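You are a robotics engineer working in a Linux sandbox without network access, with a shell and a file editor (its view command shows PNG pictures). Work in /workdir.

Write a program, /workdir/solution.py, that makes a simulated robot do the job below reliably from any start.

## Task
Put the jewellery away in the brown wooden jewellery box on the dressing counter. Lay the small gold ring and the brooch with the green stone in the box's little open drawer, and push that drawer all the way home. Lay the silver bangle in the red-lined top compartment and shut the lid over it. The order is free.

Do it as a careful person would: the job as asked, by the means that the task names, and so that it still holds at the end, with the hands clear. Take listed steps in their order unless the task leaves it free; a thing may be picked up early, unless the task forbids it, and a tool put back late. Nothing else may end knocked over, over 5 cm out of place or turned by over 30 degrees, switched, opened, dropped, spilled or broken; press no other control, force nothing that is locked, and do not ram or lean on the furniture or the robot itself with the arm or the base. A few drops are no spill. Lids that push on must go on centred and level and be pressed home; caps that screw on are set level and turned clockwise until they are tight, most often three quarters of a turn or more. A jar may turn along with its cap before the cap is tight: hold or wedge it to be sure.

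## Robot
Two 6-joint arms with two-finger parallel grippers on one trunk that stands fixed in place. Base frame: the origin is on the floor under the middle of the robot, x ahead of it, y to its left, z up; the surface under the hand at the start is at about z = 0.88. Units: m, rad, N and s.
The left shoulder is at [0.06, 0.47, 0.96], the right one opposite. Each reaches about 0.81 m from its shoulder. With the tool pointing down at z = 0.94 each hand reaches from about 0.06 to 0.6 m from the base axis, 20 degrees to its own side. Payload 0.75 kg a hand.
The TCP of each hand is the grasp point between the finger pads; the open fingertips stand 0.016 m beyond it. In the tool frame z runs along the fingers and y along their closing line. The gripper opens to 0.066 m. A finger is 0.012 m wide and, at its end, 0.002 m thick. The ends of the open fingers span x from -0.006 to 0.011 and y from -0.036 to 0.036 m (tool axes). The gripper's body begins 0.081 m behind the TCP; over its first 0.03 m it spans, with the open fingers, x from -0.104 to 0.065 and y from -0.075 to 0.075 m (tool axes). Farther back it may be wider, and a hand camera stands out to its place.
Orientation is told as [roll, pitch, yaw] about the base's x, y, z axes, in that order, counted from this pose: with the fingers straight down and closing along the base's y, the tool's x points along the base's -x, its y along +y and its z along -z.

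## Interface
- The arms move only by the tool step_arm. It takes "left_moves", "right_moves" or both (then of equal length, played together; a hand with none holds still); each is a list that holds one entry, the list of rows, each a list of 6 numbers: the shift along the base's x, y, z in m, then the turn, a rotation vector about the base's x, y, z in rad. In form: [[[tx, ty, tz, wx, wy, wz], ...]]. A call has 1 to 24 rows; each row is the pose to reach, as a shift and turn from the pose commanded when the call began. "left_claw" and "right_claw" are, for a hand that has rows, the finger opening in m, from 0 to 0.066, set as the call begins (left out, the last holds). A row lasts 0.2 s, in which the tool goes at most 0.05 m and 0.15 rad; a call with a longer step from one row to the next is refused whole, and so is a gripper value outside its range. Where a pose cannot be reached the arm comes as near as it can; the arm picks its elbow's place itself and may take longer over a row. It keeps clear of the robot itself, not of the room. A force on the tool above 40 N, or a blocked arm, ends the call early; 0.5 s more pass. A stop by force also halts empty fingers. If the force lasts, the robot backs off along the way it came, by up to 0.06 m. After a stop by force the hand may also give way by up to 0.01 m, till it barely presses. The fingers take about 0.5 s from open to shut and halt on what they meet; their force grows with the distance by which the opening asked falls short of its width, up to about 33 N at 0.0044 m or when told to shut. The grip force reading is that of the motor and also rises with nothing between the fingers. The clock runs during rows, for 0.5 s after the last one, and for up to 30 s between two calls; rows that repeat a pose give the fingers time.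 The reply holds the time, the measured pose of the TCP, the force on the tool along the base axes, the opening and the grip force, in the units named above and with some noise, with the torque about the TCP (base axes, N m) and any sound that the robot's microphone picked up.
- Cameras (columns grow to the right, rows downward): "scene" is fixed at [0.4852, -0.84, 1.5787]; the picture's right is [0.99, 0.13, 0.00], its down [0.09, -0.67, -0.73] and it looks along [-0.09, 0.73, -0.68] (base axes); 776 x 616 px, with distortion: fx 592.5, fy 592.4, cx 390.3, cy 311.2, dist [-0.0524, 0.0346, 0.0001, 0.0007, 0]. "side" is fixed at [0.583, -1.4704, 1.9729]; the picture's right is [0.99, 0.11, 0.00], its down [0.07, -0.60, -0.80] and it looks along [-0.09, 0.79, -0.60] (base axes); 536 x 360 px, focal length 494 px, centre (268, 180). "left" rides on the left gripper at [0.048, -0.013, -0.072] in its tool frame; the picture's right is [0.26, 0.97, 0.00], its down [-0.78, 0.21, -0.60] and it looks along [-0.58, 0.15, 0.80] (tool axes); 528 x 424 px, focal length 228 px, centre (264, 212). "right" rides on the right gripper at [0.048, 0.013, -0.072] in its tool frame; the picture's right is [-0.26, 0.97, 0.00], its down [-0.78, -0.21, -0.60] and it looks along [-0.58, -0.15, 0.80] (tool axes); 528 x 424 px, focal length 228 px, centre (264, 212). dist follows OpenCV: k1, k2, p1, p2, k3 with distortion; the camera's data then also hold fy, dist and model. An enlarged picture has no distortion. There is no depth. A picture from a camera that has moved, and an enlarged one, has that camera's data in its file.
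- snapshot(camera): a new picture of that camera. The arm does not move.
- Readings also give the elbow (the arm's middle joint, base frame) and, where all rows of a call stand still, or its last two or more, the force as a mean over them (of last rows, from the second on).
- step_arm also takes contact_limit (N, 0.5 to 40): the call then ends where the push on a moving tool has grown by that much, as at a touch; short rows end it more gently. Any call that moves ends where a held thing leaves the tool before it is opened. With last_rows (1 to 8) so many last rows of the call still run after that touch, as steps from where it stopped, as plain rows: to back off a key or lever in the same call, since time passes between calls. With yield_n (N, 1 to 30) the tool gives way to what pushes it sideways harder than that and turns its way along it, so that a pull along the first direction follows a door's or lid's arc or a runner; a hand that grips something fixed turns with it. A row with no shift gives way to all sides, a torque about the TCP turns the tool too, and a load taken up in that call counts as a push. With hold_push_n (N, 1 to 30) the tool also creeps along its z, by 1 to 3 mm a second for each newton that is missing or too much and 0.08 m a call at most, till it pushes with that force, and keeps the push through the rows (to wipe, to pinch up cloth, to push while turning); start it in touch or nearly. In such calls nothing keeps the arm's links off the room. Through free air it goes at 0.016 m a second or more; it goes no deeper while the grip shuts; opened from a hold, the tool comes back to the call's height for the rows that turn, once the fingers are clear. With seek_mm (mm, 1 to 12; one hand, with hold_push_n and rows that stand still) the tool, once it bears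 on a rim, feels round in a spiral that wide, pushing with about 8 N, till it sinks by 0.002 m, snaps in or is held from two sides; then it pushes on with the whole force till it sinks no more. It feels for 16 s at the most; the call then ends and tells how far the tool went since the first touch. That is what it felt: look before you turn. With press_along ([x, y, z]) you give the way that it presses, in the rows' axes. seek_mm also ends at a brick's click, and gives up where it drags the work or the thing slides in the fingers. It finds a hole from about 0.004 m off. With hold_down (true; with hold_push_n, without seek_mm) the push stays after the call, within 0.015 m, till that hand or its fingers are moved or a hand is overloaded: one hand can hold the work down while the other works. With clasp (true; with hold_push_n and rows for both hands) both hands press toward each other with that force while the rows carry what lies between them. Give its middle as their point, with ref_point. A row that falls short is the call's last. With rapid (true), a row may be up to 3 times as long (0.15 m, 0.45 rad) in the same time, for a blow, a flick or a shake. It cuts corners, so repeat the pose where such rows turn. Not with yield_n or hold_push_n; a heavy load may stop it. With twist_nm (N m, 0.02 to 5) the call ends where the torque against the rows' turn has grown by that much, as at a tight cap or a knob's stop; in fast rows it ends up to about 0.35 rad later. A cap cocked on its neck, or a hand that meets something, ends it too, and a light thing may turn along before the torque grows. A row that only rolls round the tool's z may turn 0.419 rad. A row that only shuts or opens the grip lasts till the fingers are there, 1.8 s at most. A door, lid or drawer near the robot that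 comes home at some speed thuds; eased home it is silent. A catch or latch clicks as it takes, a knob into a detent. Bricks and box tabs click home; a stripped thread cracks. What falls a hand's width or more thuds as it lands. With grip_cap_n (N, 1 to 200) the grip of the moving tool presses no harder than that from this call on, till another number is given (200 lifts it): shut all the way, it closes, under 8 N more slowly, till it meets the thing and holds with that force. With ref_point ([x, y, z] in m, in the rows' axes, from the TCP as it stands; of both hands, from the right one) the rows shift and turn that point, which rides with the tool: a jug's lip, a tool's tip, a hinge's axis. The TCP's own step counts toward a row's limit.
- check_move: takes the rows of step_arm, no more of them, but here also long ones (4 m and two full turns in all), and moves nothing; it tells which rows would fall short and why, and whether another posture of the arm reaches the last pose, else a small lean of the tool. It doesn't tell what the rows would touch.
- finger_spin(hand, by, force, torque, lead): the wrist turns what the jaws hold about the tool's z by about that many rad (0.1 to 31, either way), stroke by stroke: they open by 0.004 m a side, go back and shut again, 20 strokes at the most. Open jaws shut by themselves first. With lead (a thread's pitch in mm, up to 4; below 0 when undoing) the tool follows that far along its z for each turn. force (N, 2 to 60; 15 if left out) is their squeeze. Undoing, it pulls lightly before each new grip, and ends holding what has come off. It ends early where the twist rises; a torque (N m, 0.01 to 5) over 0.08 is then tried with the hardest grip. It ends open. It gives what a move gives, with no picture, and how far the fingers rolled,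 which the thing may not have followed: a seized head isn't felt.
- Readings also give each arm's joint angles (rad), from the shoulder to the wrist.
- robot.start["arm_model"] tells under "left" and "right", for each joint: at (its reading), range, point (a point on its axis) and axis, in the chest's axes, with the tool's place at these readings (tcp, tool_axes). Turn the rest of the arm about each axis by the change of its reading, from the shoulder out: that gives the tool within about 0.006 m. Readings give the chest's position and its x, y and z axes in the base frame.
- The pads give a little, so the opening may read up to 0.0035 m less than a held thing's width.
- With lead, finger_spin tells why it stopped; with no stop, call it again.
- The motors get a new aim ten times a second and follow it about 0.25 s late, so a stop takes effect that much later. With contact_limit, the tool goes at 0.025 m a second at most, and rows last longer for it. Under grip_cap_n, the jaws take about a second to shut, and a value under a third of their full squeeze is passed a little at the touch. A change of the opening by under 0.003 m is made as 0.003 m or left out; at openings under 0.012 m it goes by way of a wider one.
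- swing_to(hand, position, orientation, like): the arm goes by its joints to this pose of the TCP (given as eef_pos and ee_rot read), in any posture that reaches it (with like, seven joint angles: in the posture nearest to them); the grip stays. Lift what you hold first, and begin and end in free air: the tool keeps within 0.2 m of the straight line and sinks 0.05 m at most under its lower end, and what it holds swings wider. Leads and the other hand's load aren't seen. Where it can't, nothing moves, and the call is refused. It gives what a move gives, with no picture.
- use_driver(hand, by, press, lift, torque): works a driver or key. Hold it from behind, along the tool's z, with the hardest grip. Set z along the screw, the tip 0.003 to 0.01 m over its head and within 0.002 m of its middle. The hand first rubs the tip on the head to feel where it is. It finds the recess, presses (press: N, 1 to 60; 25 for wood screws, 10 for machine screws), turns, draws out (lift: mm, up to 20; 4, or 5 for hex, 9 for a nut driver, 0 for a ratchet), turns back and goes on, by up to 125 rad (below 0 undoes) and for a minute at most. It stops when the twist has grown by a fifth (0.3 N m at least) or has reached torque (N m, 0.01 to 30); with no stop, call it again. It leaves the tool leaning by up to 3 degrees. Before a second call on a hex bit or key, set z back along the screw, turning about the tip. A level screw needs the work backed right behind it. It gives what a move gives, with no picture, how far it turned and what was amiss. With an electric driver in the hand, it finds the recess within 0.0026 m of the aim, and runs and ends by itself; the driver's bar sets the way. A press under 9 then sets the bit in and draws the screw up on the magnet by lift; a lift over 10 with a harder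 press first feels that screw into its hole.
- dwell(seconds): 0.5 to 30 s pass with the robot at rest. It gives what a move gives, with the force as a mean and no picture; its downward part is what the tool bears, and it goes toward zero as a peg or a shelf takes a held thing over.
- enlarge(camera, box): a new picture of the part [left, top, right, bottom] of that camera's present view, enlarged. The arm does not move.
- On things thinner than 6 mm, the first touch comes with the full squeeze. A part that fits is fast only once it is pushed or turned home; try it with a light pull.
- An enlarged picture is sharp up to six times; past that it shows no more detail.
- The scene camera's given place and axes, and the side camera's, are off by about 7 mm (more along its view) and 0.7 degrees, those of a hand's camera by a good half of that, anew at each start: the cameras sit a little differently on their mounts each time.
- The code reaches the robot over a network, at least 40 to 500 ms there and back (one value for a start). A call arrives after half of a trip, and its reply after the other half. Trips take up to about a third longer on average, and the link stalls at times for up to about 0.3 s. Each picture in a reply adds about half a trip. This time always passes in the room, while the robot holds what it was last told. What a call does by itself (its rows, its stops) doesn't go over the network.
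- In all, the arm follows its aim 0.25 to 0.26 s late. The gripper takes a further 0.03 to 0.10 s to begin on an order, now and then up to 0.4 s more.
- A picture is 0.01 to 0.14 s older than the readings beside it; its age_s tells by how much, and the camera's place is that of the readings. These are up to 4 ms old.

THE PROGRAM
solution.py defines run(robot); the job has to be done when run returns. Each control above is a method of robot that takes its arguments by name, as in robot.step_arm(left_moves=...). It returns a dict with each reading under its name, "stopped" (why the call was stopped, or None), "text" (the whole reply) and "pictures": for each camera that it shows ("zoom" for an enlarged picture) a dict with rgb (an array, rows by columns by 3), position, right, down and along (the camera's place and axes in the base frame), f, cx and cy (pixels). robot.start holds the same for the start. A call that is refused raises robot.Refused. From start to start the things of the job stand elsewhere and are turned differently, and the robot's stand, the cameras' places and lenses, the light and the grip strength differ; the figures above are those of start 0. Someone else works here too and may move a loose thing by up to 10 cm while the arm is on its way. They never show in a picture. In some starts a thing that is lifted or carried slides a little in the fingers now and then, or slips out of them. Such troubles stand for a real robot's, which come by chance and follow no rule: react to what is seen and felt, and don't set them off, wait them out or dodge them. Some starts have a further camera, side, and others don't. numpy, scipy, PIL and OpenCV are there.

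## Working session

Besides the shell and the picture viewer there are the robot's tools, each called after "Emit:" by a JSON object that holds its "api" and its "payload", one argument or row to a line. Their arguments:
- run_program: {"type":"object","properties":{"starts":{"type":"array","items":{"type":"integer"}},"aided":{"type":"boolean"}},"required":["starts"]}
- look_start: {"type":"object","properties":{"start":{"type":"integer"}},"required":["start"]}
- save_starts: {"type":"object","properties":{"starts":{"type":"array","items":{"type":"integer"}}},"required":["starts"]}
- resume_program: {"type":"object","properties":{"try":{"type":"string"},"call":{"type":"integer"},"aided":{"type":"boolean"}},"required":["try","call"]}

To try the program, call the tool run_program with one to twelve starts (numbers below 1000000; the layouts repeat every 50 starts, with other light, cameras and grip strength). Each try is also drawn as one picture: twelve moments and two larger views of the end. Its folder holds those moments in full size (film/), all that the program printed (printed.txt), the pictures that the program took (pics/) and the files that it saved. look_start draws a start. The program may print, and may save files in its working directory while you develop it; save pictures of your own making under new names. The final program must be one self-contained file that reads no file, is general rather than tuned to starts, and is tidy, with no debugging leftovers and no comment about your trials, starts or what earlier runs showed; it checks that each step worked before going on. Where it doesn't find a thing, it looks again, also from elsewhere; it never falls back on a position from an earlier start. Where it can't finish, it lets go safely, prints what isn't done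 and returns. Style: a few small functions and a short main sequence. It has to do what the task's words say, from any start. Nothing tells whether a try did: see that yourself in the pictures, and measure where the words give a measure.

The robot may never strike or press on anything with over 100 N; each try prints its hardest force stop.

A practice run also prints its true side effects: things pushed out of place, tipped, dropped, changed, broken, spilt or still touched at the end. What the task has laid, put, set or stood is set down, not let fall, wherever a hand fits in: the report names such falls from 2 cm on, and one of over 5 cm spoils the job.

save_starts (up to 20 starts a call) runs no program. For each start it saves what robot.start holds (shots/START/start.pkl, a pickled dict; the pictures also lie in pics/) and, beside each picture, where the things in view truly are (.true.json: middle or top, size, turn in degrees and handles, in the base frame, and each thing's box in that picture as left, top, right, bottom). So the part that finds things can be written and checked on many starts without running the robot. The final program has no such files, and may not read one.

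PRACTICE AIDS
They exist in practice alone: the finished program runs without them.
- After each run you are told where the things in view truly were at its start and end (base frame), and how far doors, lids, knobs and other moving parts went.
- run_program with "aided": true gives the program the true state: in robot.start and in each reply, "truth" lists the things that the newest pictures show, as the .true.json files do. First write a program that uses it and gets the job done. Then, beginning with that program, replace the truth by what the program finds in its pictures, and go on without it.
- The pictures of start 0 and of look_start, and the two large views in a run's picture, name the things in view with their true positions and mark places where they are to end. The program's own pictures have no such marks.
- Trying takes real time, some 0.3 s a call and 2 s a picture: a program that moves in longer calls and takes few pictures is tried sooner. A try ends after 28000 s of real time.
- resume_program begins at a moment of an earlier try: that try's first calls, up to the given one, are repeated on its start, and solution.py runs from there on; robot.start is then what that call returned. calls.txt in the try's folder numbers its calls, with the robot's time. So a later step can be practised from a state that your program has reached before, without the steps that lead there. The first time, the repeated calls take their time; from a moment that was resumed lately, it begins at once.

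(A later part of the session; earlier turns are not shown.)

```bash
cd /workdir; cat src/40_pieces.py src/50_arm.py
```

```text
# ---------------------------------------------------------------- the pieces

@dataclass(frozen=True)
class Kind:
    """A piece's sizes: outer radius, half height, width where it is gripped, grip point's way from the middle."""
    name: str
    radius: float
    half: float
    width: float
    offset: float

    def fits(self, opening):
        """Whether the shut fingers may have this piece between them."""
        return 0.8 * self.width - 0.002 < opening < self.width + 0.003


RING = Kind("ring", 0.0125, 0.003, 0.025, 0.0)
BROOCH = Kind("brooch", 0.0175, 0.003, 0.035, 0.0)
BANGLE = Kind("bangle", 0.0365, 0.0045, 0.009, 0.032)
# A circle on each piece, by radius and height; how many mm beside it a picture has edges and has none; how surely that tells its size.
RIMS = {RING: (0.0093, 0.003, [-3, 3], [-4.2, 4.2], 0.015),
        BROOCH: (0.0172, 0.0055, [0, 0], [-1.3, 1.3], 0.015),
        BANGLE: (0.0302, 0.0045, [-3, -1, 1, 3], [-5.6, -4.8, 4.8, 5.6], 0.045)}


def likeness(kind, layers, seen, step):
    """For each cell of a view from above, 0 to 1: how much it looks like the middle of that piece.

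    A piece is told by edges that run round it at its radii, given here in mm, and by its colours.
    """
    layers = cv2.GaussianBlur(layers * np.float32([0.5, 1, 1]), (0, 0), 0.0006 / step)
    seen = ndimage.binary_erosion(seen, iterations=2).astype(np.float32)
    along, across = np.gradient(layers, step * 1000, axis=(0, 1))
    power = (along ** 2 + across ** 2).sum(2)
    grain = ((along + 1j * across) ** 2).sum(2) / (power + 0.02 ** 2)
    light, red, yellow, busy = *np.moveaxis(layers, 2, 0), np.log(np.sqrt(power) + 0.015)
    count = int((kind.radius + 0.008) / step)
    ticks = np.arange(-count, count + 1) * step * 1000
    offsets = ticks[:, None] + 1j * ticks

    def mean(image, inner, outer, twist=0):
        band = ramp(np.minimum(np.abs(offsets) - inner, outer - np.abs(offsets)), -0.5, 0.5)
        total = signal.fftconvolve(image * seen, band * np.exp(-1j * twist * np.angle(offsets)), "same").real
        return total / np.maximum(signal.fftconvolve(seen, band, "same"), band.sum() / 2.5)

    def roundness(*radii):
        return (mean(grain, *radii, 2) + 2 * mean(grain ** 2 / (np.abs(grain) + 1e-6), *radii, 4)) / 3

    if kind is RING:
        gold = mean(yellow, 7, 12)
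        marks = [ramp(0.7 * roundness(10.5, 13) + 0.3 * roundness(5, 7.5), 0.12, 0.5),
                 ramp(gold, 0.1, 0.22),
                 ramp(gold - mean(yellow, 14.5, 18), -0.15, 0.15),
                 ramp(gold - mean(yellow, 0, 4), -0.3, -0.05),
                 ramp(mean(red, 7, 12) - mean(red, 0, 4), 0.55, 0.3),
                 ramp(mean(busy, 6, 13) - mean(busy, 15.5, 20), 0.2, 0.9)]
    elif kind is BROOCH:
        copper, stone, around = mean(red, 9, 16), mean(red, 0, 4.5), mean(busy, 20.5, 25)
        face = (ramp(copper - stone, 0.05, 0.25) * ramp(stone, 0.25, 0.1) * ramp(mean(yellow, 0, 4.5), 0, 0.12)
                * ramp(mean(busy, 8, 18) - around, 0.2, 0.7))
        back = (ramp(mean(red, 0, 14), 0.1, 0.22) * ramp(mean(yellow, 0, 14), 0.12, 0.25)
                * ramp(mean(busy, 15.5, 18.5) - np.maximum(around, mean(busy, 5, 13) - 0.3), 0.2, 0.7))
        marks = [ramp(roundness(16, 18.5), 0.1, 0.45), ramp(copper, 0.03, 0.15), np.maximum(face, 0.8 * back)]
    else:
        marks = [ramp(np.minimum(roundness(27.5, 31), roundness(33, 36)), 0.15, 0.65),
                 ramp(np.abs(mean(red, 29, 35)) + np.abs(mean(yellow, 29, 35)), 0.8, 0.55),
                 ramp(norm(np.dstack([mean(c, 12, 25) - mean(c, 39, 44) for c in (light, red, yellow)])), 1.2, 0.3) / 2 + 0.5]
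    return np.prod(marks, 0)


def spot_piece(view, kind, middle, reach, step=0.001):
    """The likeliest places of a piece within reach (x, y) of a point, at its height: [(score, place), ...]."""
    half = np.asarray(reach) + kind.radius + np.array([0.006, 0.006])
    low = middle - np.r_[half, 0]
    score = cv2.GaussianBlur(likeness(kind, *view.from_above(low, 2 * half, step), step), (0, 0), 0.0008 / step)
    found = []
    for cell in np.argwhere((score == ndimage.maximum_filter(score, int(0.03 / step))) & (score > 0.05)):
        near = tuple(slice(max(c - int(0.005 / step), 0), c + int(0.005 / step) + 1) for c in cell)
        exact = ndimage.center_of_mass(np.maximum(score[near] - 0.75 * score[tuple(cell)], 0))
        found.append((float(score[tuple(cell)]), low + step * np.r_[exact[0] + near[0].start, exact[1] + near[1].start, 0]))
    return sorted(found, key=lambda pair: -pair[0])


def range_piece(view, kind, place):
    """Where a piece that is seen toward a place rests, as told by its apparent size, and the doubt of that."""
    radius, height, sharp, calm, doubt = RIMS[kind]
    middle, ways = place + kind.half * UP, circle(32)
    scale = 0.001 * view.f / norm(middle - view.p)
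    layers = cv2.GaussianBlur(view.layers * np.float32([0.5, 1, 1]), (0, 0), max(0.25 * scale, 0.5))
    busy = np.log(np.sqrt((np.stack(np.gradient(layers, axis=(0, 1))) ** 2).sum((0, 3))) + np.float32(0.06 / scale))
    aside = np.cross(np.cross(UP, ways), view.p - middle - radius * ways)
    points = radius * ways + 0.001 * np.reshape(sharp + calm, (-1, 1, 1)) * aside / norm(aside)[:, None]
    axes = np.array([(middle - view.p) / norm(middle - view.p), *view.R.T[:2]])
    for count, step in ((9, 0.003), (4, 0.001)):
        trials = middle + step * grid(range(-count, count + 1), *[np.linspace(-1.4, 1.4, 11)] * 2) @ axes
        pixels = view.project(trials[:, None] + points.reshape(-1, 3))
        edges, clear = (view.sample(image, pixels).reshape(len(trials), 2, -1, len(ways)) for image in (busy, view.clear))
        clear = clear.min((1, 2)) > 0.99
        middle = trials[(((edges[:, 0] - edges[:, 1]).sum(1) * clear).sum(1) / np.maximum(clear.sum(1), 10)).argmax()]
    return middle - height * UP, doubt * norm(middle - view.p)


def snags(view, kind, place, ways):
    """For each level direction from a piece, the cost of what lies where a finger would come down."""
    step, half = 0.001, np.array([0.06, 0.06, 0.0])
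    layers, seen = view.from_above(place - half + kind.half * UP, 2 * half[:2], step)
    steps = np.stack(np.gradient(cv2.GaussianBlur(layers, (0, 0), 1) * np.float32([0.5, 1, 1]), axis=(0, 1)), -1)
    busy = np.where(seen, ramp(np.sqrt((steps ** 2).sum((2, 3))), 0.015, 0.06), 0.3)
    out, aside = grid(kind.radius + np.arange(0.004, 0.0131, 0.001), np.arange(-0.007, 0.0071, 0.001)).T
    spots = half + ways[:, None] * out[:, None] + np.cross(UP, ways)[:, None] * aside[:, None]
    return 8 * ndimage.map_coordinates(busy, np.moveaxis(spots[..., :2] / step, -1, 0), order=1).mean(1)


@dataclass
class Load:
    """A piece in the hand: its middle and its axes in the tool's axes."""
    kind: Kind
    middle: np.ndarray
    axes: np.ndarray

    def rim(self):
        return self.middle + self.kind.radius * circle(16) @ self.axes.T


# ---------------------------------------------------------------- the arms

UPPER_ARM, FOREARM = 0.30585, 0.3
TIP = np.array([0.0028, 0.0, 0.0155])
HAND = TIP + [0, 0, 0.1998]
DOWN = np.diag([-1.0, 1.0, -1.0])
FLANGE = about(1, np.pi / 2)
LOWEST = np.array([-2.0, -0.7, 0.4, -1.9, 0.35, -2.85])
HIGHEST = np.array([2.0, 1.35, 2.2, 1.9, 2.05, 2.85])
PARKED = np.array([0.9, -0.55, 1.85, 0, 1.7, 0])
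# A joint rests short of its aim by its sag, and by its slack against the way it last went.
SAG = np.array([0, -0.021, -0.0055, 0, -0.0015, 0])
SLACK = np.array([0.002, 0.0175, 0.008, 0.0025, 0.003, 0.003])
SHOULDER_FRICTION = 4.5
# How much the error of the readings may change from one look to the next.
DRIFT = np.r_[np.full(6, 0.004), np.full(3, 0.0015)]
OPEN = 0.066
# Sections of a finger: way back from its tip, least and greatest x, inner and outer face from the pad.
FINGER = np.array([[0.0, -0.005, 0.005, 0.0, 0.0016],
                   [0.02, -0.012, 0.012, 0.002, 0.010],
                   [0.035, -0.018, 0.017, 0.003, 0.017],
                   [0.05, -0.024, 0.022, 0.0045, 0.022],
                   [0.068, -0.031, 0.027, 0.006, 0.026],
                   [0.085, -0.031, 0.027, 0.0, 0.026]])


def forward(q):
    """Elbow, wrist and tip as seen from the shoulder, and the tool's axes, for joint angles."""
    upper = about(2, q[..., 0]) @ about(1, q[..., 1])
    fore = upper @ about(1, q[..., 2] - np.pi / 2)
    R = fore @ about(0, q[..., 3]) @ about(1, q[..., 4]) @ about(0, q[..., 5]) @ FLANGE
    elbow = UPPER_ARM * upper[..., 2]
    wrist = elbow + FOREARM * fore[..., 0]
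    return elbow, wrist, wrist + R @ HAND, R


def point_arm(point, link):
    """The first three joints' angles that bring the end of a link on the elbow, given in the forearm's axes, to a point.

    Where that is out of reach, the link lines up with the upper arm.
    """
    (x, y, z), (ahead, aside, above) = np.moveaxis(point, -1, 0), np.moveaxis(link, -1, 0)
    out, length = np.sqrt(np.maximum(x * x + y * y - aside ** 2, 0)), np.hypot(ahead, above)
    bend = np.arccos(np.clip((out ** 2 + z * z - UPPER_ARM ** 2 - length ** 2) / (2 * UPPER_ARM * length), -1, 1))
    rise = np.arctan2(z, out) + np.arctan2(length * np.sin(bend), UPPER_ARM + length * np.cos(bend))
    return np.arctan2(y, x) - np.arctan2(aside, out), np.pi / 2 - rise, bend + np.arctan2(above, ahead)


def inverse(p, R):
    """Joint angles for a pose as seen from the shoulder."""
    waist, shoulder, elbow = point_arm(p - R @ HAND, np.array([FOREARM, 0, 0]))
    M = about(1, np.pi / 2 - shoulder - elbow) @ about(2, -waist) @ R @ FLANGE.T
    return np.stack([waist, shoulder, elbow, np.arctan2(M[..., 1, 0], -M[..., 2, 0]),
                     np.arccos(np.clip(M[..., 0, 0], -1, 1)), np.arctan2(M[..., 0, 1], M[..., 0, 2])], -1)


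def stiff_wristed(p, wrist):
    """Joint angles that bring the tip to p, as seen from the shoulder, with given angles of the wrist's three joints."""
    hand = about(0, wrist[..., 0]) @ about(1, wrist[..., 1]) @ about(0, wrist[..., 2]) @ FLANGE @ HAND
    return np.stack(np.broadcast_arrays(*point_arm(p, hand + [FOREARM, 0, 0]), *np.moveaxis(wrist, -1, 0)), -1)


def finger_points(opening, pitch):
    """Points on the corners of both fingers, from the tip, in the tool's axes: (2, n, 3)."""
    back = np.linspace(0, FINGER[-1, 0], int(FINGER[-1, 0] / pitch) + 1)
    least, most, inner, outer = (np.interp(back, FINGER[:, 0], column) for column in FINGER.T[1:])
    one = np.concatenate([np.c_[x, y + opening / 2, -back] for x in (least, most) for y in (inner, outer)])
    return np.array([one, one * [1, -1, 1]])


def hand_balls(opening, pitch):
    """Balls that make up a hand: their middles, from the tip, in the tool's axes, and their radii."""
    fingers = finger_points(opening, pitch).reshape(-1, 3)
    groups = [(fingers, 0.0),
              (grid([-0.012, 0.008], np.linspace(-0.064, 0.064, 9), [-0.102]), 0.016),
              (grid([-0.022, 0.018], [-0.03, 0, 0.03], [-0.102]), 0.017),
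              (grid([0.051], [-0.012, 0.012], [-0.098]), 0.017),
              (grid([-0.075, -0.098], [-0.011, 0.011], [-0.115, -0.138]), 0.019),
              (grid([0.0], [0.0], [-0.14, -0.175, -0.215]), 0.042)]
    return np.concatenate([g for g, _ in groups]), np.concatenate([np.full(len(g), r) for g, r in groups])


class Arm:
    """One arm. Its joint angles q and its base are the true ones, as far as the pictures have told them."""

    def __init__(self, robot, name):
        self.robot, self.name = robot, name
        self.side = 1 if name == "left" else -1
        self.shoulder = np.array([0.06, 0.47 * self.side, 0.96])
        self.rest = PARKED * [self.side, 1, 1, 1, 1, 1]
        self.forget()
        self.read(robot.start)
        self.aim, self.way, self.load, self.other, self.misses = self.reading, np.zeros(6), None, None, []
        self.lens_given = np.array([0.0483, -0.0125 * self.side, -0.0729]) - TIP
        self.lens_axes = about(2, -0.2593 * self.side) @ about(1, -0.6397) @ about(2, np.pi / 2)
        self.lens, self.lens_share = self.lens_given, 0.5
        self.white = whiteness(robot.start["pictures"][name]["rgb"])
        self.find_lens(make_view(robot.start["pictures"][name], self.white))

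    def forget(self):
        """Drop what was learnt of the readings' error: six joint angles and the base's place."""
        self.error, self.lag, self.knows_box = np.zeros(9), SAG, False
        self.spread = np.diag(np.r_[0.025, 0.02, 0.02, 0.06, 0.06, 0.06, 0.012, 0.012, 0.004] ** 2)

    @property
    def q(self):
        return self.reading + self.error[:6]

    @property
    def base(self):
        return self.shoulder + self.error[6:]

    @property
    def parked(self):
        return norm(self.q - self.rest) < 0.3

    def pose(self, q=None):
        _, _, p, R = forward(self.q if q is None else q)
        return self.base + p, R

    def joints(self, p, R):
        return inverse(p - self.base, R)

    def balls(self, q, opening, pitch):
        """Balls that make up the hand, its load and the forearm: their middles, radii and the margins they need."""
        elbow, wrist, p, R = forward(q)
        hand, radii = hand_balls(opening, pitch)
        if self.load:
            hand, radii = np.r_[hand, self.load.rim()], np.r_[radii, 0 * self.load.rim()[:, 0]]
        margins = np.r_[np.clip(0.006 - 0.08 * hand[:, 2], 0.006, 0.02), np.full(8, 0.02)]
        forearm = wrist[..., None, :] + np.linspace(0.12, 1, 8)[:, None] * (elbow - wrist)[..., None, :]
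        hand = p[..., None, :] + hand @ np.swapaxes(R, -1, -2)
        return self.base + np.concatenate([hand, forearm], -2), np.r_[radii, np.full(8, 0.04)], margins

    def read(self, reply):
        """Take in the readings. The bearing is the downward push, as told by the shoulder's torque beyond its friction."""
        R = Rotation.from_euler("xyz", reply[self.name + "_ee_rot"]).as_matrix() @ DOWN
        self.reading = inverse(reply[self.name + "_eef_pos"] + R @ TIP - self.shoulder, R)
        self.opening = reply[self.name + "_gripper_width"]
        self.force, lever = np.array(reply[self.name + "_contact_force"]), reply[self.name + "_eef_pos"] - self.shoulder
        moment = np.cross(lever, self.force) + reply[self.name + "_torque"]
        self.bearing = (-moment @ about(2, self.reading[0])[:, 1] - SHOULDER_FRICTION) / norm(lever[:2])

    def reset_aim(self):
        """Command the present pose outright, if the robot allows it, so that the rows to come count from a known one."""
        _, _, p, R = forward(self.reading + self.lag)
        with suppress(self.robot.Refused):
            reply = self.robot.swing_to(hand=self.name, position=(self.shoulder + p - R @ TIP).tolist(),
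                                        orientation=Rotation.from_matrix(R @ DOWN).as_euler("xyz").tolist())
            self.aim = self.reading + self.lag
            self.read(reply)

    def send(self, aims, **options):
        """Command joint angles, one set to a row."""
        for first in range(0, len(aims), 24):
            _, _, p, R = forward(np.r_[[self.aim], aims[first:first + 24]])
            p = p - R @ TIP
            rows = np.c_[p[1:] - p[0], Rotation.from_matrix(R[1:] @ R[0].T).as_rotvec()]
            reply = self.robot.step_arm(**{self.name + "_moves": [rows.tolist()]}, **options)
            self.aim = aims[first:first + 24][-1]
            self.read(reply)
            if reply["stopped"]:
                self.aim, self.way = self.reading, np.zeros(6)
                raise Trouble(f"the {self.name} arm was stopped: {reply['stopped']}")

    def move(self, path, speed=1.0, learn=True):
        """Follow joint angles. The aim leads each joint by its friction and by the lag seen so far."""
        here, mark, aims = self.q, self.q, [self.aim]
        for q in path:
            moved = np.abs(q - mark) > 0.003
            self.way, mark = np.where(moved, np.sign(q - mark), self.way), np.where(moved, q, mark)
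            lead = self.lag + SLACK * self.way - self.error[:6]
            aims.extend(np.linspace(here, q, 8) + lead)
            here = q
        _, _, p, R = forward(np.array(aims))
        turns = Rotation.from_matrix(R[1:] @ np.swapaxes(R[:-1], 1, 2)).magnitude()
        clock = np.r_[0, np.cumsum(np.maximum(norm(np.diff(p, axis=0)) / 0.045, turns / 0.14))] / speed
        ticks = np.linspace(0, clock[-1], int(clock[-1]) + 2)[1:]
        self.send(np.array([np.interp(ticks, clock, joint) for joint in np.transpose(aims)]).T)
        if norm(self.pose()[0] - self.pose(here)[0]) > 0.03:
            self.reset_aim()
            raise Trouble(f"the {self.name} arm fell short")
        if learn and self.bearing < 0:
            self.lag = np.clip(self.lag + 0.5 * (here - self.q), SAG - 0.025, SAG + 0.025)

    def go(self, p, R, within=0.003, tries=4):
        """Go a short way to a pose and correct until the tip is within so much of it, or rests on something."""
        for _ in range(tries):
            self.move([self.joints(p, R)], 0.4)
            miss = norm((self.pose()[0] - p) * [1, 1, 0.6])
            if self.bearing > 0 and miss > 0.007:
                raise Trouble(f"something is in the {self.name} hand's way")
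            if self.bearing > 0 or miss < within:
                break

    def lift(self, height):
        """Raise the tip straight up, or by the shoulder alone where that is out of reach."""
        p, R = self.pose()
        q = self.joints(p + height * UP, R)
        if np.minimum(q - LOWEST, HIGHEST - q).min() < -0.1:
            q = self.q - [0, height / norm((p - self.base)[:2]), 0, 0, 0, 0]
        self.move([q], 0.4, learn=False)

    def grip(self, opening):
        self.send(np.array([self.aim] * 2), **{self.name + "_claw": opening})

    def place_view(self, view, error):
        """A view of the hand camera put where it is for a given error of the readings."""
        _, _, p, R = forward(self.reading + error[:6])
        return replace(view, p=self.shoulder + error[6:] + p + R @ self.lens, R=R @ self.lens_axes)

    def look(self, frame=None):
        """A view from the hand camera, or an enlarged part of it, with the fingers blanked out."""
        reply = self.robot.enlarge(camera=self.name, box=frame) if frame else self.robot.snapshot(camera=self.name)
        view = make_view(reply["pictures"]["zoom" if frame else self.name], self.white)
        R = view.R @ self.lens_axes.T
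        self.reading = inverse(view.p - R @ self.lens_given - self.shoulder, R)
        if not frame and self.opening > OPEN - 0.002 and self.lens_share < 0.95:
            self.find_lens(view)
        on_hand = replace(view, p=self.lens, R=self.lens_axes)
        for finger in finger_points(self.opening, 0.017):
            hull = cv2.convexHull(on_hand.project(finger).astype(np.int32))
            cv2.fillConvexPoly(view.clear, hull, 0)
            cv2.polylines(view.clear, [hull], True, 0, int(view.f / 30))
        return self.place_view(view, self.error)

    def find_lens(self, view):
        """Learn where the camera sits on the hand from the edges of the dark, empty fingers. The best fit so far counts."""
        corners = np.array([[-0.0135, 0.0023, -0.0255], [-0.0049, 0, 0], [0.0049, 0, 0], [0.0049, 0.0015, 0],
                            [0.0093, 0.0102, -0.0205]]) + [0, self.opening / 2, 0]
        lines = np.array([np.linspace(corners[a], corners[b], 16)[2:-2] for a, b in ((0, 1), (1, 2), (3, 4))])
        lines = np.concatenate([lines, lines[:, ::-1] * [1, -1, 1]])
        points, light = lines.reshape(-1, 3), np.exp(view.layers[..., 0])

        def aim(lens, points):
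            return replace(view, p=lens, R=self.lens_axes).project(points)

        normals = np.gradient(aim(self.lens_given, lines), axis=1)[..., ::-1].reshape(-1, 2) * [1, -1]
        normals /= norm(normals)[:, None]

        def find_edges(lens, reach):
            pixels, offsets = aim(lens, points), np.arange(-reach - 2, reach + 2.1, 0.5)
            values = view.sample(light, pixels[:, None] + offsets[:, None] * normals[:, None])
            dark = ndimage.minimum_filter1d(values, 11, axis=1) < 65
            shift, height = strongest_steps(ndimage.gaussian_filter1d(values, 1.5, order=1, axis=1) * dark, offsets, reach)
            good = height > 6
            return points[good], (pixels + shift[:, None] * normals)[good], normals[good], len(good)

        trials = self.lens_given + grid(*[np.linspace(-0.014, 0.014, 21)] * 3)
        bright = cv2.GaussianBlur(ramp(light, 45, 85), (0, 0), 2)
        outside, inside = (view.sample(bright, aim(trials[:, None], points) + step * normals) for step in (3, -3))
        rough = trials[(outside - inside).sum(1).argmax()]
        lens, _, share = refine(rough, np.eye(3) * 0.004 ** 2, aim, find_edges, (5, 4, 3))
        if share > self.lens_share:
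            self.error[6:] -= self.knows_box * self.pose()[1] @ (lens - self.lens)
            self.lens, self.lens_share = lens, share

    def learn_height(self, point, doubt, height):
        """Correct the error of the readings by a point, seen from the hand, whose height is known. Returns where it then is."""
        p, R = self.pose()

        def carried(error):
            _, _, tip, axes = forward(self.reading + error[:6])
            return self.shoulder + error[6:] + tip + axes @ ((point - p) @ R)

        slopes = np.array([carried(self.error + 1e-5 * e)[2] - point[2] for e in np.eye(9)]) / 1e-5
        spread = self.spread + np.diag(DRIFT ** 2)
        gain = spread @ slopes / (slopes @ spread @ slopes + doubt ** 2)
        self.error, self.spread = self.error + gain * (height - point[2]), spread - np.outer(gain, slopes @ spread)
        return carried(self.error)

    def see_box(self, view, box, others=()):
        """Fit the box to a view, and learn the error of the readings from it.

        It may be in one of the other states. Where it fits badly, it may have been shifted, or its lid may have fallen.
        """
        def unpack(state):
            return Box(*state[9:]), self.place_view(view, state[:9])

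        def fit(box, play, reaches, doubt):
            spread = np.diag(np.r_[DRIFT, play] ** 2)
            spread[:9, :9] += self.spread
            state, spread, share = fit_outline(unpack, np.r_[self.error, box.state], spread, reaches)
            return share + overlap(*unpack(state)) - doubt, share, state, spread

        def best(fits):
            return max(fits, key=lambda fit: fit[0])[1:]

        tight, loose, wide = [0.002, 0.002, 0.02, 0.004, 0.02], [0.03, 0.03, 0.15, 0.01, 0.1], (80,) + NARROWING
        fits = [fit(box, tight, NARROWING if self.knows_box else wide, 0)]
        fits += [fit(other, tight, NARROWING, 0.08) for other in others]
        if best(fits)[0] < 0.7:
            fits += [fit(guess, loose, wide, 0.15) for guess in (box, *(others or [replace(box, lid=0.0)]))]
        share, state, spread = best(fits)
        if share < 0.4:
            raise Trouble(f"the {self.name} hand does not see the box where it was")
        self.error, self.spread, self.knows_box = state[:9], spread[:9, :9], True
        return Box(*state[9:]).within_stops()
```

```bash
cd /workdir; cat src/60_room.py src/70_plan.py
```

```text
# ---------------------------------------------------------------- the room

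MAP_LOW, MAP_SIZE, MAP_STEP = np.array([0.1, -0.8, COUNTER]), (0.7, 1.6, 0.4), 0.007
# How high the things on the counter stand, by the distance from its front edge.
SKYLINE = np.array([[0.263, 0.0], [0.27, 0.055], [0.355, 0.06], [0.385, 0.115], [0.43, 0.125], [0.52, 0.3]])


def front_edge(view, box):
    """The x of the counter's front edge: the last marked rise in brightness before the box."""
    xs = np.arange(box.x - 0.25, box.x - 0.03, 0.003)
    pixels = view.project(grid(xs, np.arange(-0.6, 0.6, 0.01), [COUNTER]).reshape(len(xs), -1, 3))
    light = np.exp(view.sample(view.layers[..., 0], pixels, np.nan))
    rise = np.nansum(np.maximum(ndimage.gaussian_filter1d(light, 1.5, order=1, axis=0), 0), 1)
    return xs[rise > rise.max() / 2][-1] - 0.004


class Room:
    """What a hand must keep clear of: the box, the counter, the things behind its bare front strip, the other arm.

    Those things are taken to be flat round a piece that lies in view.
    """

    def __init__(self, view, box):
        self.box, self.balls, self.front = box, [], front_edge(view, box)
        cells = MAP_LOW + grid(*[np.arange(0, s, MAP_STEP) for s in MAP_SIZE[:2]], [0.0])
        self.cells = cells.reshape(len(np.arange(0, MAP_SIZE[0], MAP_STEP)), -1, 3)
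        self.height = np.interp(self.cells[..., 0] - self.front, *SKYLINE.T)
        self.flatten({})

    def flatten(self, pieces):
        for kind, place in pieces.items():
            self.height[norm(self.cells[..., :2] - place[:2]) < kind.radius + 0.035] = 0
        solid = self.height[..., None] > np.arange(0, MAP_SIZE[2], MAP_STEP)
        self.field = np.float32(ndimage.distance_transform_edt(~solid) - ndimage.distance_transform_edt(solid)) * MAP_STEP

    def clutter(self, points):
        """Signed distance of points from the things at the back."""
        return ndimage.map_coordinates(self.field, np.moveaxis((points - MAP_LOW) / MAP_STEP, -1, 0), order=1, mode="nearest")

    def gaps(self, points, radii):
        """How far balls are from touching anything. The things at the back are known less well, so their gaps count less."""
        least = np.minimum(self.box.distance(points), points[..., 2] - COUNTER + 0.008)
        for middle, radius in self.balls:
            least = np.minimum(least, norm(points - middle) - radius)
        return np.minimum(least - radii, (self.clutter(points) - radii + 0.01) / 2)

    def exposure(self, points):
        """The cost of having a piece at points near the counter's edge."""
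        return (np.maximum(self.front + 0.12 - points[..., 0], 0) / 0.04) ** 2

    def having(self, box):
        """The same room with the box in another state."""
        other = copy(self)
        other.box = box
        return other

    def shared_with(self, arm, postures):
        """The same room with an arm in it, standing in any of the postures."""
        other = copy(self)
        points, radii, margins = arm.balls(postures, arm.opening, 0.04)
        other.balls = [ball for row in points for ball in zip(row, radii + margins + 0.01)]
        return other

# ---------------------------------------------------------------- choosing poses and paths

YAWS, TILTS = np.radians(np.arange(0, 360, 15)), np.radians(np.arange(-45, 46, 7.5))
# The tool's axes by [yaw, roll, pitch]. Without roll the fingers close along a level line.
TURNS = about(2, YAWS)[:, None, None] @ about(0, TILTS)[:, None] @ about(1, TILTS) @ DOWN
LEVEL = TURNS[:, len(TILTS) // 2, None]
# The cost of laying a piece down askew, by the tool's [roll, pitch] and the pitch at which it was taken.
ASKEW = (np.arccos(np.cos(TILTS)[:, None, None] * np.cos(TILTS[:, None] - TILTS)) / 0.24) ** 3
# Angles of the wrist's last joint, one of which a carry passes. Taking and laying cost more the farther they are from it.
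SPINS = np.linspace(-2.7, 2.7, 10)
# How much wider than a piece the fingers open to take it and to let it go.
SPARE, RELEASE = 0.012, 0.007
# How far over its goal the tip arrives: on the counter and in the box.
HOVER, HIGH = 0.035, 0.055
RELAY_COST = 4
TOUCHING = 40


def cheapest(costs, what):
    """The index of the least cost, if that is bearable."""
    if not costs.min() < TOUCHING:
        raise Trouble(f"no hand can {what}")
    return np.unravel_index(costs.argmin(), costs.shape)


def strain(q):
    """The cost of a posture. It grows near the joints' ends, most of all as the elbow straightens."""
    slack = np.minimum(q - LOWEST, HIGHEST - q)
    cost = 2 * (np.maximum(1 - slack / [0.1, 0.1, 0.4, 0.8, 0.2, 0.15], 0) ** 2).sum(-1)
    return np.where(slack.min(-1) >= 0, cost, np.inf)


def crowding(arm, room, q, opening, pitch, spares):
    """For each spare, the cost of lack of room round an arm: none with its margins and that spare, TOUCHING at a touch."""
    points, radii, margins = arm.balls(q, opening, pitch)
    gaps = room.gaps(points, radii)
    return [TOUCHING * np.maximum(1 - (gaps / (margins + spare)).min(-1), 0) ** 3 for spare in spares]


def rate(arm, room, p, R, opening, spare=0.0, rise=HIGH):
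    """The cost of poses, by the arm's strain there and a little above, and by lack of room."""
    q = arm.joints(p, R)
    cost = (strain(q) + strain(arm.joints(p + rise * UP, R))) / 2
    possible = np.isfinite(cost)
    cost[possible] += crowding(arm, room, q[possible], opening, 0.007, [spare])[0]
    return cost


def resting_tip(kind, place, R, middle, askew=0.0):
    """Where the tip is when a piece, held with its middle at that point of the tool, is down on a place."""
    way = (R @ middle[..., None])[..., 0]
    fingers = 0.005 * np.abs(R[..., 2, 0]) + kind.width / 2 * np.abs(R[..., 2, 1])
    way[..., 2] = -np.maximum(kind.half + kind.radius * np.sin(askew) - way[..., 2], fingers)
    return place - way


def grip_points(kind):
    """The ways to hold a piece: its middle in the tool's axes. A bangle may hang out to either side."""
    return np.array([[0, side * kind.offset, -0.0045] for side in ((1, -1) if kind.offset else (1,))])


def rate_holds(arm, room, kind, places, turns, spare):
    """The costs of holding a piece on places, by [place, grip point, yaw, roll, pitch, spin]."""
    p = resting_tip(kind, places[:, None, None, None, None], turns, grip_points(kind)[:, None, None, None])
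    R = np.broadcast_to(turns, p.shape + (3,))
    return rate(arm, room, p, R, kind.width + spare)[..., None] + 0.3 * np.abs(arm.joints(p, R)[..., 5:] - SPINS)


def rate_taking(arm, room, kind, places):
    """The costs of taking a piece from places, by [place, grip point, yaw, pitch, spin]."""
    return rate_holds(arm, room, kind, places, LEVEL, SPARE)[:, :, :, 0] + (TILTS[:, None] / 0.5) ** 2


def rate_laying(arm, room, kind, places):
    """The least costs of laying a piece on any of the places, by [grip point, pitch at which it is taken, spin]."""
    return (rate_holds(arm, room, kind, places, TURNS, RELEASE).min((0, 2))[:, :, :, None] + ASKEW[..., None]).min((1, 2))


def homes(box, kind, laid):
    """The places in the box where a piece may go, given those laid before."""
    if kind is BANGLE:
        return box.world(grid([0], [-0.028, -0.02, 0, 0.02, 0.028], [TOP_FLOOR]))
    across = np.linspace(-0.04, 0.04, 9) if laid.keys() - {BANGLE} else [-0.035, -0.028, 0.028, 0.035]
    places = grid(0.046 + box.drawer / 2 + np.array([0, 0.004]), across, [DRAWER_FLOOR])
    for other in laid.values():
        places = places[norm(places - other) > 0.042]
    return box.world(places)


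def is_home(box, kind, place):
    x, y, z = box.local(place)
    if kind is BANGLE:
        return abs(z - TOP_FLOOR) < 0.005 and abs(x) < 0.01 and abs(y) < 0.042
    return abs(z - DRAWER_FLOOR) < 0.005 and x < FRONT + box.drawer - kind.radius and abs(y) < 0.072 - kind.radius


def staging_places(room, arms, loose):
    """Bare spots of the counter that are near to the given arms."""
    places = grid(np.arange(room.front + 0.06, 0.6, 0.025), np.arange(-0.35, 0.36, 0.025), [COUNTER])
    space = np.min([room.clutter(places) + 0.015, room.box.distance(places + 0.02 * UP)]
                   + [norm(places - place) - 0.03 for place in loose], 0)
    far = np.max([norm(places - arm.base) for arm in arms], 0)
    cost = np.maximum(far, 0.45) - 0.5 * np.minimum(space, 0.1) + 0.02 * room.exposure(places)
    return places[np.argsort(np.where(space > 0.055, cost, 9))[:48:2]]


def choose_grip(arms, room, kind, place, view, places, loose):
    """How to take a piece, not as in a miss, so that it can be laid on one of the places, if need be by way of the counter.

    Returns the arm, the grip point, the tool's axes, and the spot where it is to be handed on or None.
    """
    ways = LEVEL[:, 0, 0, :, 1]
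    rough = snags(view, kind, place, ways) + sum(2 * (ways @ way) ** 8 for arm in arms for way in arm.misses)
    rough = np.array([np.roll(rough, len(YAWS) // 2), rough])
    rough = rough if kind.offset else rough.max(0)
    taking = np.array([rate_taking(arm, room, kind, place[None])[0] + rough[..., None, None] for arm in arms])
    laying = np.array([rate_laying(arm, room, kind, places) for arm in arms])
    spots, onward = [None], laying[None]
    if (taking.min(2) + laying).min() > taking.min() + RELAY_COST:
        stages = staging_places(room, arms, loose)
        if room.box.covered:
            stages = np.r_[stages, room.box.world(grid([0], [-0.03, 0, 0.03], [LID_TOP]))]
        there = np.array([rate_taking(arm, room, kind, stages).min(2) for arm in arms]).swapaxes(0, 1)
        rest = (there + laying).min((1, 2, 3, 4)) + room.exposure(stages) + RELAY_COST
        spots, onward = spots + list(stages), np.r_[onward, there + rest.reshape(-1, 1, 1, 1, 1)]
    spot, which, side, yaw, pitch, _ = cheapest(taking + onward[:, :, :, None], f"take the {kind.name}")
    return arms[which], grip_points(kind)[side], LEVEL[yaw, 0, pitch], spots[spot]


def choose_laying(arm, room, places):
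    """The best of the places for the piece in the hand, the tool's axes there, and how far askew it comes down."""
    load = arm.load
    askew = np.arccos(np.clip(TURNS[..., 2, :] @ load.axes[:, 2], -1, 1))
    R, askew = TURNS[askew < 0.6], askew[askew < 0.6]
    p = resting_tip(load.kind, places[:, None], R, load.middle, askew)
    cost = rate(arm, room, p, np.broadcast_to(R, p.shape + (3,)), load.kind.width + RELEASE) + (askew / 0.24) ** 3
    place, best = cheapest(cost + 0.3 * norm(arm.joints(p, R) - arm.q), f"lay the {load.kind.name} down")
    return places[place], R[best], askew[best]


def viewpoint(arm, room, target, distances, favourite):
    """Joint angles that show a target above the fingers, if possible from the favourite direction."""
    R = TURNS[::2].reshape(-1, 3, 3)
    sight = R @ arm.lens_axes @ about(0, 0.33) @ UP
    distances = np.array(distances)[:, None]
    p = target - distances[..., None] * sight - R @ arm.lens
    R = np.broadcast_to(R, p.shape + (3,))
    q = arm.joints(p, R)
    cost = rate(arm, room, p, R, OPEN, 0.06, 0) + 8 * norm(sight + favourite) ** 2 + 15 * (distances - distances[0])
    return q[cheapest(cost + 0.4 * norm(q - arm.q), "look there")]


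def cheapest_way(costs, start, end):
    """The cells of a lattice of costs that lead from one cell to another at the least sum."""
    steps = grid(*[[-1, 0, 1]] * 3)
    lengths, costs = 0.3 * norm(steps), np.pad(costs, 1, constant_values=np.inf)
    total, way = np.full(costs.shape, np.inf), [np.add(start, 1)]
    total[tuple(np.add(end, 1))] = 0
    for _ in range(sum(costs.shape) + 20):
        total = np.minimum(total, costs + ndimage.grey_erosion(total, structure=-lengths.reshape(3, 3, 3)))
    while total[tuple(way[-1])] > 0:
        way.append(way[-1] + steps[(total[tuple((way[-1] + steps).T)] + lengths + ~steps.any(1)).argmin()])
    return tuple(np.transpose(way) - 1)


def find_path(arm, room, goal):
    """Joint angles that lead to the goal, bent aside and up to keep clear. A load goes low and well over the counter."""
    def crowded(q):
        tight, narrow = crowding(arm, room, q, arm.opening, 0.028, [0.003, 0.03])
        return 5 * tight + narrow

    if not arm.other.parked:
        room = room.shared_with(arm.other, arm.other.q[None])
    straight = np.linspace(arm.q, goal, 37)
    if not arm.load and crowded(straight).max() < 0.1:
        return straight[1:]
    count = int(max(norm(np.diff(arm.pose(straight)[0], axis=0)).sum() / 0.018, norm((goal - arm.q)[3:]) / 0.13, 8))
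    shares = np.arange(-5, count + 6)[:, None] / count
    p = arm.pose(arm.q + shares * (goal - arm.q))[0]
    first, last = p[5], p[-6]
    p[:, 2:] = first[2] + ramp(shares, 0, 1) * (last - first)[2]
    shifts = 0.02 * grid([0], range(-8, 9), range(-4, 11)).reshape(17, 15, 3) @ about(2, np.arctan2(*(last - first)[1::-1])).T
    tips, wrists = p[:, None, None] + shifts, (arm.q + ramp(shares, 0.1, 0.8) * (goal - arm.q))[:, None, None, 3:]
    q = stiff_wristed(tips - arm.base, wrists)
    costs = crowded(q) + np.minimum(0.3 * strain(q), 5 * TOUCHING) + norm(shifts)
    if arm.load:
        costs += 20 * np.abs(tips[..., 2] - COUNTER - HOVER - 0.01) + room.exposure(tips)
    path = q[cheapest_way(costs, (5, 8, 4), (count + 5, 8, 4))]
    for _ in range(2):
        path[1:-1] = (path[:-2] + 2 * path[1:-1] + path[2:]) / 4
    costs = crowded(path)
    if costs.max() > TOUCHING + max(costs[0], costs[-1]):
        raise Trouble(f"no clear way for the {arm.name} arm")
    return path[1:]
```

```bash
cd /workdir; cat src/80_steps.py
```

```text
# ---------------------------------------------------------------- handling the pieces

def travel(arm, room, q):
    arm.move(find_path(arm, room, q), 0.6 if arm.load else 1.0, learn=False)


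def view_from(arm, room, target, distances, favourite):
    travel(arm, room, viewpoint(arm, room, target, distances, favourite))
    arm.grip(OPEN)
    return arm.look()


def touch_down(arm, p, R):
    """Lower the tip in small steps to the surface near p. Returns where that is."""
    arm.go(p + 0.013 * UP, R)
    for height in np.arange(0.01, -0.025, -0.003):
        before = arm.pose()[0][2] - p[2]
        arm.move([arm.joints(p + height * UP, R)], learn=False)
        reached = arm.pose()[0][2] - p[2]
        if before - reached < 0.0015 and reached - height > (0.0015 if arm.bearing > 0 else 0.007):
            arm.move([arm.q], learn=False)
            return p + reached * UP
        if reached < -0.015:
            break
    raise Trouble("the fingers met nothing")


def sight(view, kind, place, reach, least):
    """Where a piece rests, near a place and at its height, or None where nothing has the least likeness."""
    found = spot_piece(view, kind, place + kind.half * UP, (reach, reach))
    found = [spot for score, spot in found if score > least and norm((spot - place)[:2]) < reach]
    return found[0] - kind.half * UP if found else None


def locate(arm, view, kind, place, reach, least):
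    """Like sight, but the piece's apparent size first tells the arm how high its hand truly is."""
    seen = sight(view, kind, place, reach, least)
    if seen is None:
        return None
    seen = arm.learn_height(*range_piece(view, kind, seen), place[2])
    return sight(arm.place_view(view, arm.error), kind, np.r_[seen[:2], place[2]], reach, least)


def check_hold(arm):
    if not arm.load.kind.fits(arm.opening):
        raise Trouble(f"the {arm.load.kind.name} is not in the hand")


def take(arm, room, kind, place, middle, R):
    """Pick a piece up from about a place. The hand follows it by sight all the way down, and feels for the surface."""
    def tip():
        return resting_tip(kind, place, R, middle)

    def follow():
        seen = locate(arm, arm.look(), kind, place, 0.025, 0.22)
        if seen is None:
            raise Trouble(f"the {kind.name} is not where it was")
        return seen

    arm.grip(kind.width + SPARE)
    travel(arm, room, arm.joints(tip() + HOVER * UP, R))
    place = follow()
    arm.misses.append(R[:, 1])
    for _ in range(3):
        arm.go(tip() + 0.018 * UP, R, 0.002)
        before, place = place, follow()
        if norm(place - before) < 0.004:
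            break
    for _ in range(4):
        place = place + touch_down(arm, tip(), R) - tip()
        seen = sight(arm.look(), kind, place, 0.018, 0.22)
        place = place if seen is None else seen
        off = np.abs((tip() - arm.pose()[0]) @ R)
        if off[0] < 0.003 + 0.1 * kind.offset and off[1] < 0.0045:
            break
        arm.lift(0.016)
    else:
        raise Trouble(f"the fingers do not get round the {kind.name}")
    p, R_now = arm.pose()
    arm.grip(0.0)
    if not kind.fits(arm.opening):
        arm.grip(kind.width + SPARE)
        raise Trouble(f"the fingers missed the {kind.name}")
    arm.load = Load(kind, np.r_[0, middle[1], 0] + (place + kind.half * UP - p) @ R_now * [1, 0, 1], R_now.T)
    arm.lift(HOVER)
    check_hold(arm)
    arm.misses.clear()


def check_load(arm, view):
    """See how the piece sits in the fingers, in case it has slid."""
    check_hold(arm)
    load = arm.load
    own = replace(view, p=(arm.lens - load.middle) @ load.axes, R=load.axes.T @ arm.lens_axes)
    seen = sight(own, load.kind, -load.kind.half * UP, 0.015, 0.25)
    if seen is not None:
        load.middle = load.middle + load.axes @ (seen * [1, 1, 0]) * [1, 0, 1]


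def let_go(arm):
    width, arm.load = max(arm.load.kind.width, arm.opening), None
    arm.grip(width + RELEASE)
    arm.lift(HIGH)


def set_on_counter(arm, room, places):
    """Set the piece in the hand down on one of the places. Returns that place."""
    place, R, askew = choose_laying(arm, room, places)
    p = resting_tip(arm.load.kind, place, R, arm.load.middle, askew)
    travel(arm, room, arm.joints(p + HOVER * UP, R))
    touch_down(arm, p, R)
    let_go(arm)
    return place


def lay_in_box(arm, room, places):
    """Lower the piece in the hand to one of the places, finding the box anew on the way. Returns that place."""
    place, R, askew = choose_laying(arm, room, places)
    local = room.box.local(place)

    def tip():
        return resting_tip(arm.load.kind, room.box.world(local), R, arm.load.middle, askew)

    travel(arm, room, arm.joints(tip() + HIGH * UP, R))
    for height in (HOVER + 0.005, 0.018):
        view = arm.look()
        check_load(arm, view)
        before, room.box = room.box, arm.see_box(view, room.box)
        if (np.abs(room.box.state - before.state) > [0.02, 0.02, 0.15, 0.01, 0.2]).any():
            raise Trouble("the box is not as it was")
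        arm.go(tip() + height * UP, R, 0.0015)
    arm.go(tip() + 0.006 * UP, R, 0.0025, 2)
    check_hold(arm)
    let_go(arm)
    return room.box.world(local)


# ---------------------------------------------------------------- shutting the box

STRADDLE, RUN_UP = 0.046, 0.007
# Where the drawer may be pushed: on the knob's end, or on its face beside the knob.
PUSH_SPOTS = np.r_[[KNOB_END], grid([FRONT], [-0.055, -0.03, 0.03, 0.055], [0.028])]


def astride_lid(box, angle, across, R):
    """Where the tip is when the lid's edge, at that angle, leans on the front finger: on its very end when nearly shut."""
    edge = box.world(HINGE + np.stack(np.broadcast_arrays(0.1015 * np.cos(angle), across, 0.1015 * np.sin(angle)), -1))
    forth = R[..., 1] * np.sign(R[..., 1] @ box.axes[:, 0])[..., None]
    return edge + np.interp(angle, [0, 0.2, 0.6, 1], [0.004, 0.012, 0.012, 0.017]) * R[..., 2] - STRADDLE / 2 * forth


def choose_lid_hold(arms, room):
    """The arm, the place across the lid and the tool's axes for the whole swing."""
    box, across = room.box, np.array([-0.05, 0, 0.05])[:, None]
    lean, side, pitch = grid(np.radians([22, 30, 37]), [-np.pi / 2, np.pi / 2], TILTS).T
    R = box.axes @ about(1, lean) @ about(2, side) @ about(1, pitch) @ DOWN
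    costs = 15 * np.abs(across) + (pitch / 0.6) ** 2 + ((lean - 0.45) / 0.2) ** 2
    for angle in np.linspace(box.lid, 0.25, 3):
        p = astride_lid(box, angle, across, R)
        costs = costs + np.array([rate(arm, room.having(replace(box, lid=0)), p, np.broadcast_to(R, p.shape + (3,)), STRADDLE)
                                  for arm in arms])
    which, place, best = cheapest(costs, "shut the lid")
    return arms[which], across[place, 0], R[best]


def lower_lid(arm, room, across, R):
    """Swing the lid down between the fingers: the rear one pushes it, and the front one keeps it from falling."""
    box = room.box
    start = astride_lid(box, box.lid - 0.13, across, R)
    arm.grip(STRADDLE)
    travel(arm, room, arm.joints(start - 0.045 * R[:, 2], R))
    arm.go(start - 0.03 * R[:, 2], R)
    arm.go(start, R, tries=2)
    path = [astride_lid(box, angle, across, R) for angle in np.linspace(box.lid - 0.13, 0.03, 14)]
    arm.move([arm.joints(p, R) for p in path], 0.15, learn=False)
    arm.move([arm.joints(arm.pose()[0] + box.axes @ [0.012, 0, -0.004], R)], 0.04, learn=False)
    room.box = replace(box, lid=0.0)
    arm.lift(HOVER)


def at_drawer(box, out, spot, R):
    """Where the tip of the shut fingers is as their side touches a spot of the drawer, when that is so far out."""
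    forth = box.axes[:, 0]
    thickness = np.abs(forth @ R) @ [0.008, 0.0055, 0]
    return box.world(spot + [out, 0, 0]) + 0.008 * R[..., 2] + thickness[..., None] * forth


def choose_stroke(arm, room, start, end):
    """The cost of pushing the drawer from so far out to so far, and that stroke: its end, spot, first and last axes."""
    box, spots, R = room.box, PUSH_SPOTS[:None if end else 1, None], TURNS.reshape(-1, 3, 3)
    starts, ends = (rate(arm, room.having(replace(box, drawer=out - KNOB)), at_drawer(box, out, spots, R),
                         np.broadcast_to(R, (len(spots),) + R.shape), 0)
                    + 15 * np.abs(spots[..., 1]) + 2 * (box.axes[:, 0] @ R)[:, 0] ** 2 + 1 + R[:, 2, 2]
                    for out in (start + RUN_UP, end))
    spot = (starts.min(1) + ends.min(1)).argmin()
    last = (ends[spot] + 0.5 * np.minimum(starts[spot], 5)).argmin()
    costs = starts[spot] + (Rotation.from_matrix(R @ R[last].T).magnitude() / 0.4) ** 2
    return costs.min() + ends[spot, last], (end, PUSH_SPOTS[spot], R[costs.argmin()], R[last])


def choose_hold_down(arm, room):
    """The cost of holding the box down, and how: the point on the shut lid and the tool's axes."""
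    spots = grid([-0.028, 0, 0.028], np.linspace(-0.06, 0.06, 5), [LID_TOP])
    toward = np.arctan2(*(room.box.world(0 * UP) - arm.base)[1::-1])
    yaw, lean, spin = grid(toward + np.radians([-40, -20, 0, 20, 40]), np.radians(np.arange(0, 76, 12.5)), YAWS[::3]).T
    R = about(2, yaw) @ about(1, -lean) @ about(2, spin) @ DOWN
    p = room.box.world(spots)[:, None] + 0.005 * np.sin(lean)[:, None] * UP
    costs = rate(arm, room, p + 0.01 * UP, np.broadcast_to(R, p.shape + (3,)), 0) + 0.5 * lean ** 2
    costs += np.abs(spots[:, None]) @ [15, 35, 0]
    spot, best = np.unravel_index(costs.argmin(), costs.shape)
    return costs.min(), (p[spot, best], R[best])


def choose_shutting(arms, room):
    """The arm that pushes the drawer, its strokes, and how the other one holds the box."""
    box, options = room.box, []
    stops = [box.drawer, 0.025, 0] if box.drawer > 0.035 else [box.drawer, 0]
    for arm in arms:
        costs, strokes = zip(*[choose_stroke(arm, room, start, end) for start, end in zip(stops, stops[1:])])
        postures = np.array([arm.joints(at_drawer(box, end, spot, R), R) for end, spot, _, R in strokes])
        more, hold = choose_hold_down(arm.other, room.shared_with(arm, postures))
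        options.append((sum(costs) + more, arm, strokes, hold))
    return options[cheapest(np.array([option[0] for option in options]), "shut the drawer")[0]][1:]


def hold_down(arm, room, p, R):
    """Press the lid home with the shut fingers and keep pressing, so that the box cannot slide."""
    arm.grip(0.0)
    travel(arm, room, arm.joints(p + HOVER * UP, R))
    touch_down(arm, p, R)
    arm.send(np.array([arm.aim] * 12), hold_push_n=14, press_along=[0, 0, -1], hold_down=True)


def press_home(arm, home, R, way):
    """Push on in small steps till the tip falls behind its aim or the force rises, or the tip is well past home."""
    felt = []
    for depth in np.arange(-0.008, 0.017, 0.002):
        arm.move([arm.joints(home + depth * way, R)], learn=False)
        reached = (arm.pose()[0] - home) @ way
        felt.append([depth - reached, -arm.force @ way])
        lag, push = felt[-1] - np.median(felt, 0)
        if reached > 0.006 or lag > 0.007 or reached > -0.004 and (lag > 0.004 or push > 6.5):
            return


def push_drawer(arm, room, end, spot, first, last):
    """Push the drawer in till it is so far out. The last stroke feels for the stop."""
    def tip(out, R):
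        return at_drawer(room.box, out, spot, R)

    arm.grip(0.0)
    travel(arm, room, arm.joints(tip(room.box.drawer + RUN_UP, first) - 0.05 * first[:, 2], first))
    with suppress(Trouble):  # from so near, the drawer may not stand out against the counter's wooden front
        room.box = arm.see_box(arm.look(), room.box)
    outs = np.linspace(room.box.drawer + RUN_UP, max(end, 0.01), 5)
    turns = turn(np.linspace(0, 1, 5)[:, None] * Rotation.from_matrix(last @ first.T).as_rotvec()) @ first
    for back in (0.022, 0):
        arm.go(tip(outs[0], first) - back * first[:, 2], first)
    arm.move([arm.joints(tip(out, R), R) for out, R in zip(outs, turns)], 0.1, learn=False)
    if not end:
        press_home(arm, tip(0, last), last, -room.box.axes[:, 0])
    room.box = replace(room.box, drawer=end)
    arm.move([arm.joints(tip(end + RUN_UP, last) - back * last[:, 2], last) for back in (0, 0.05)], 0.4, learn=False)
```

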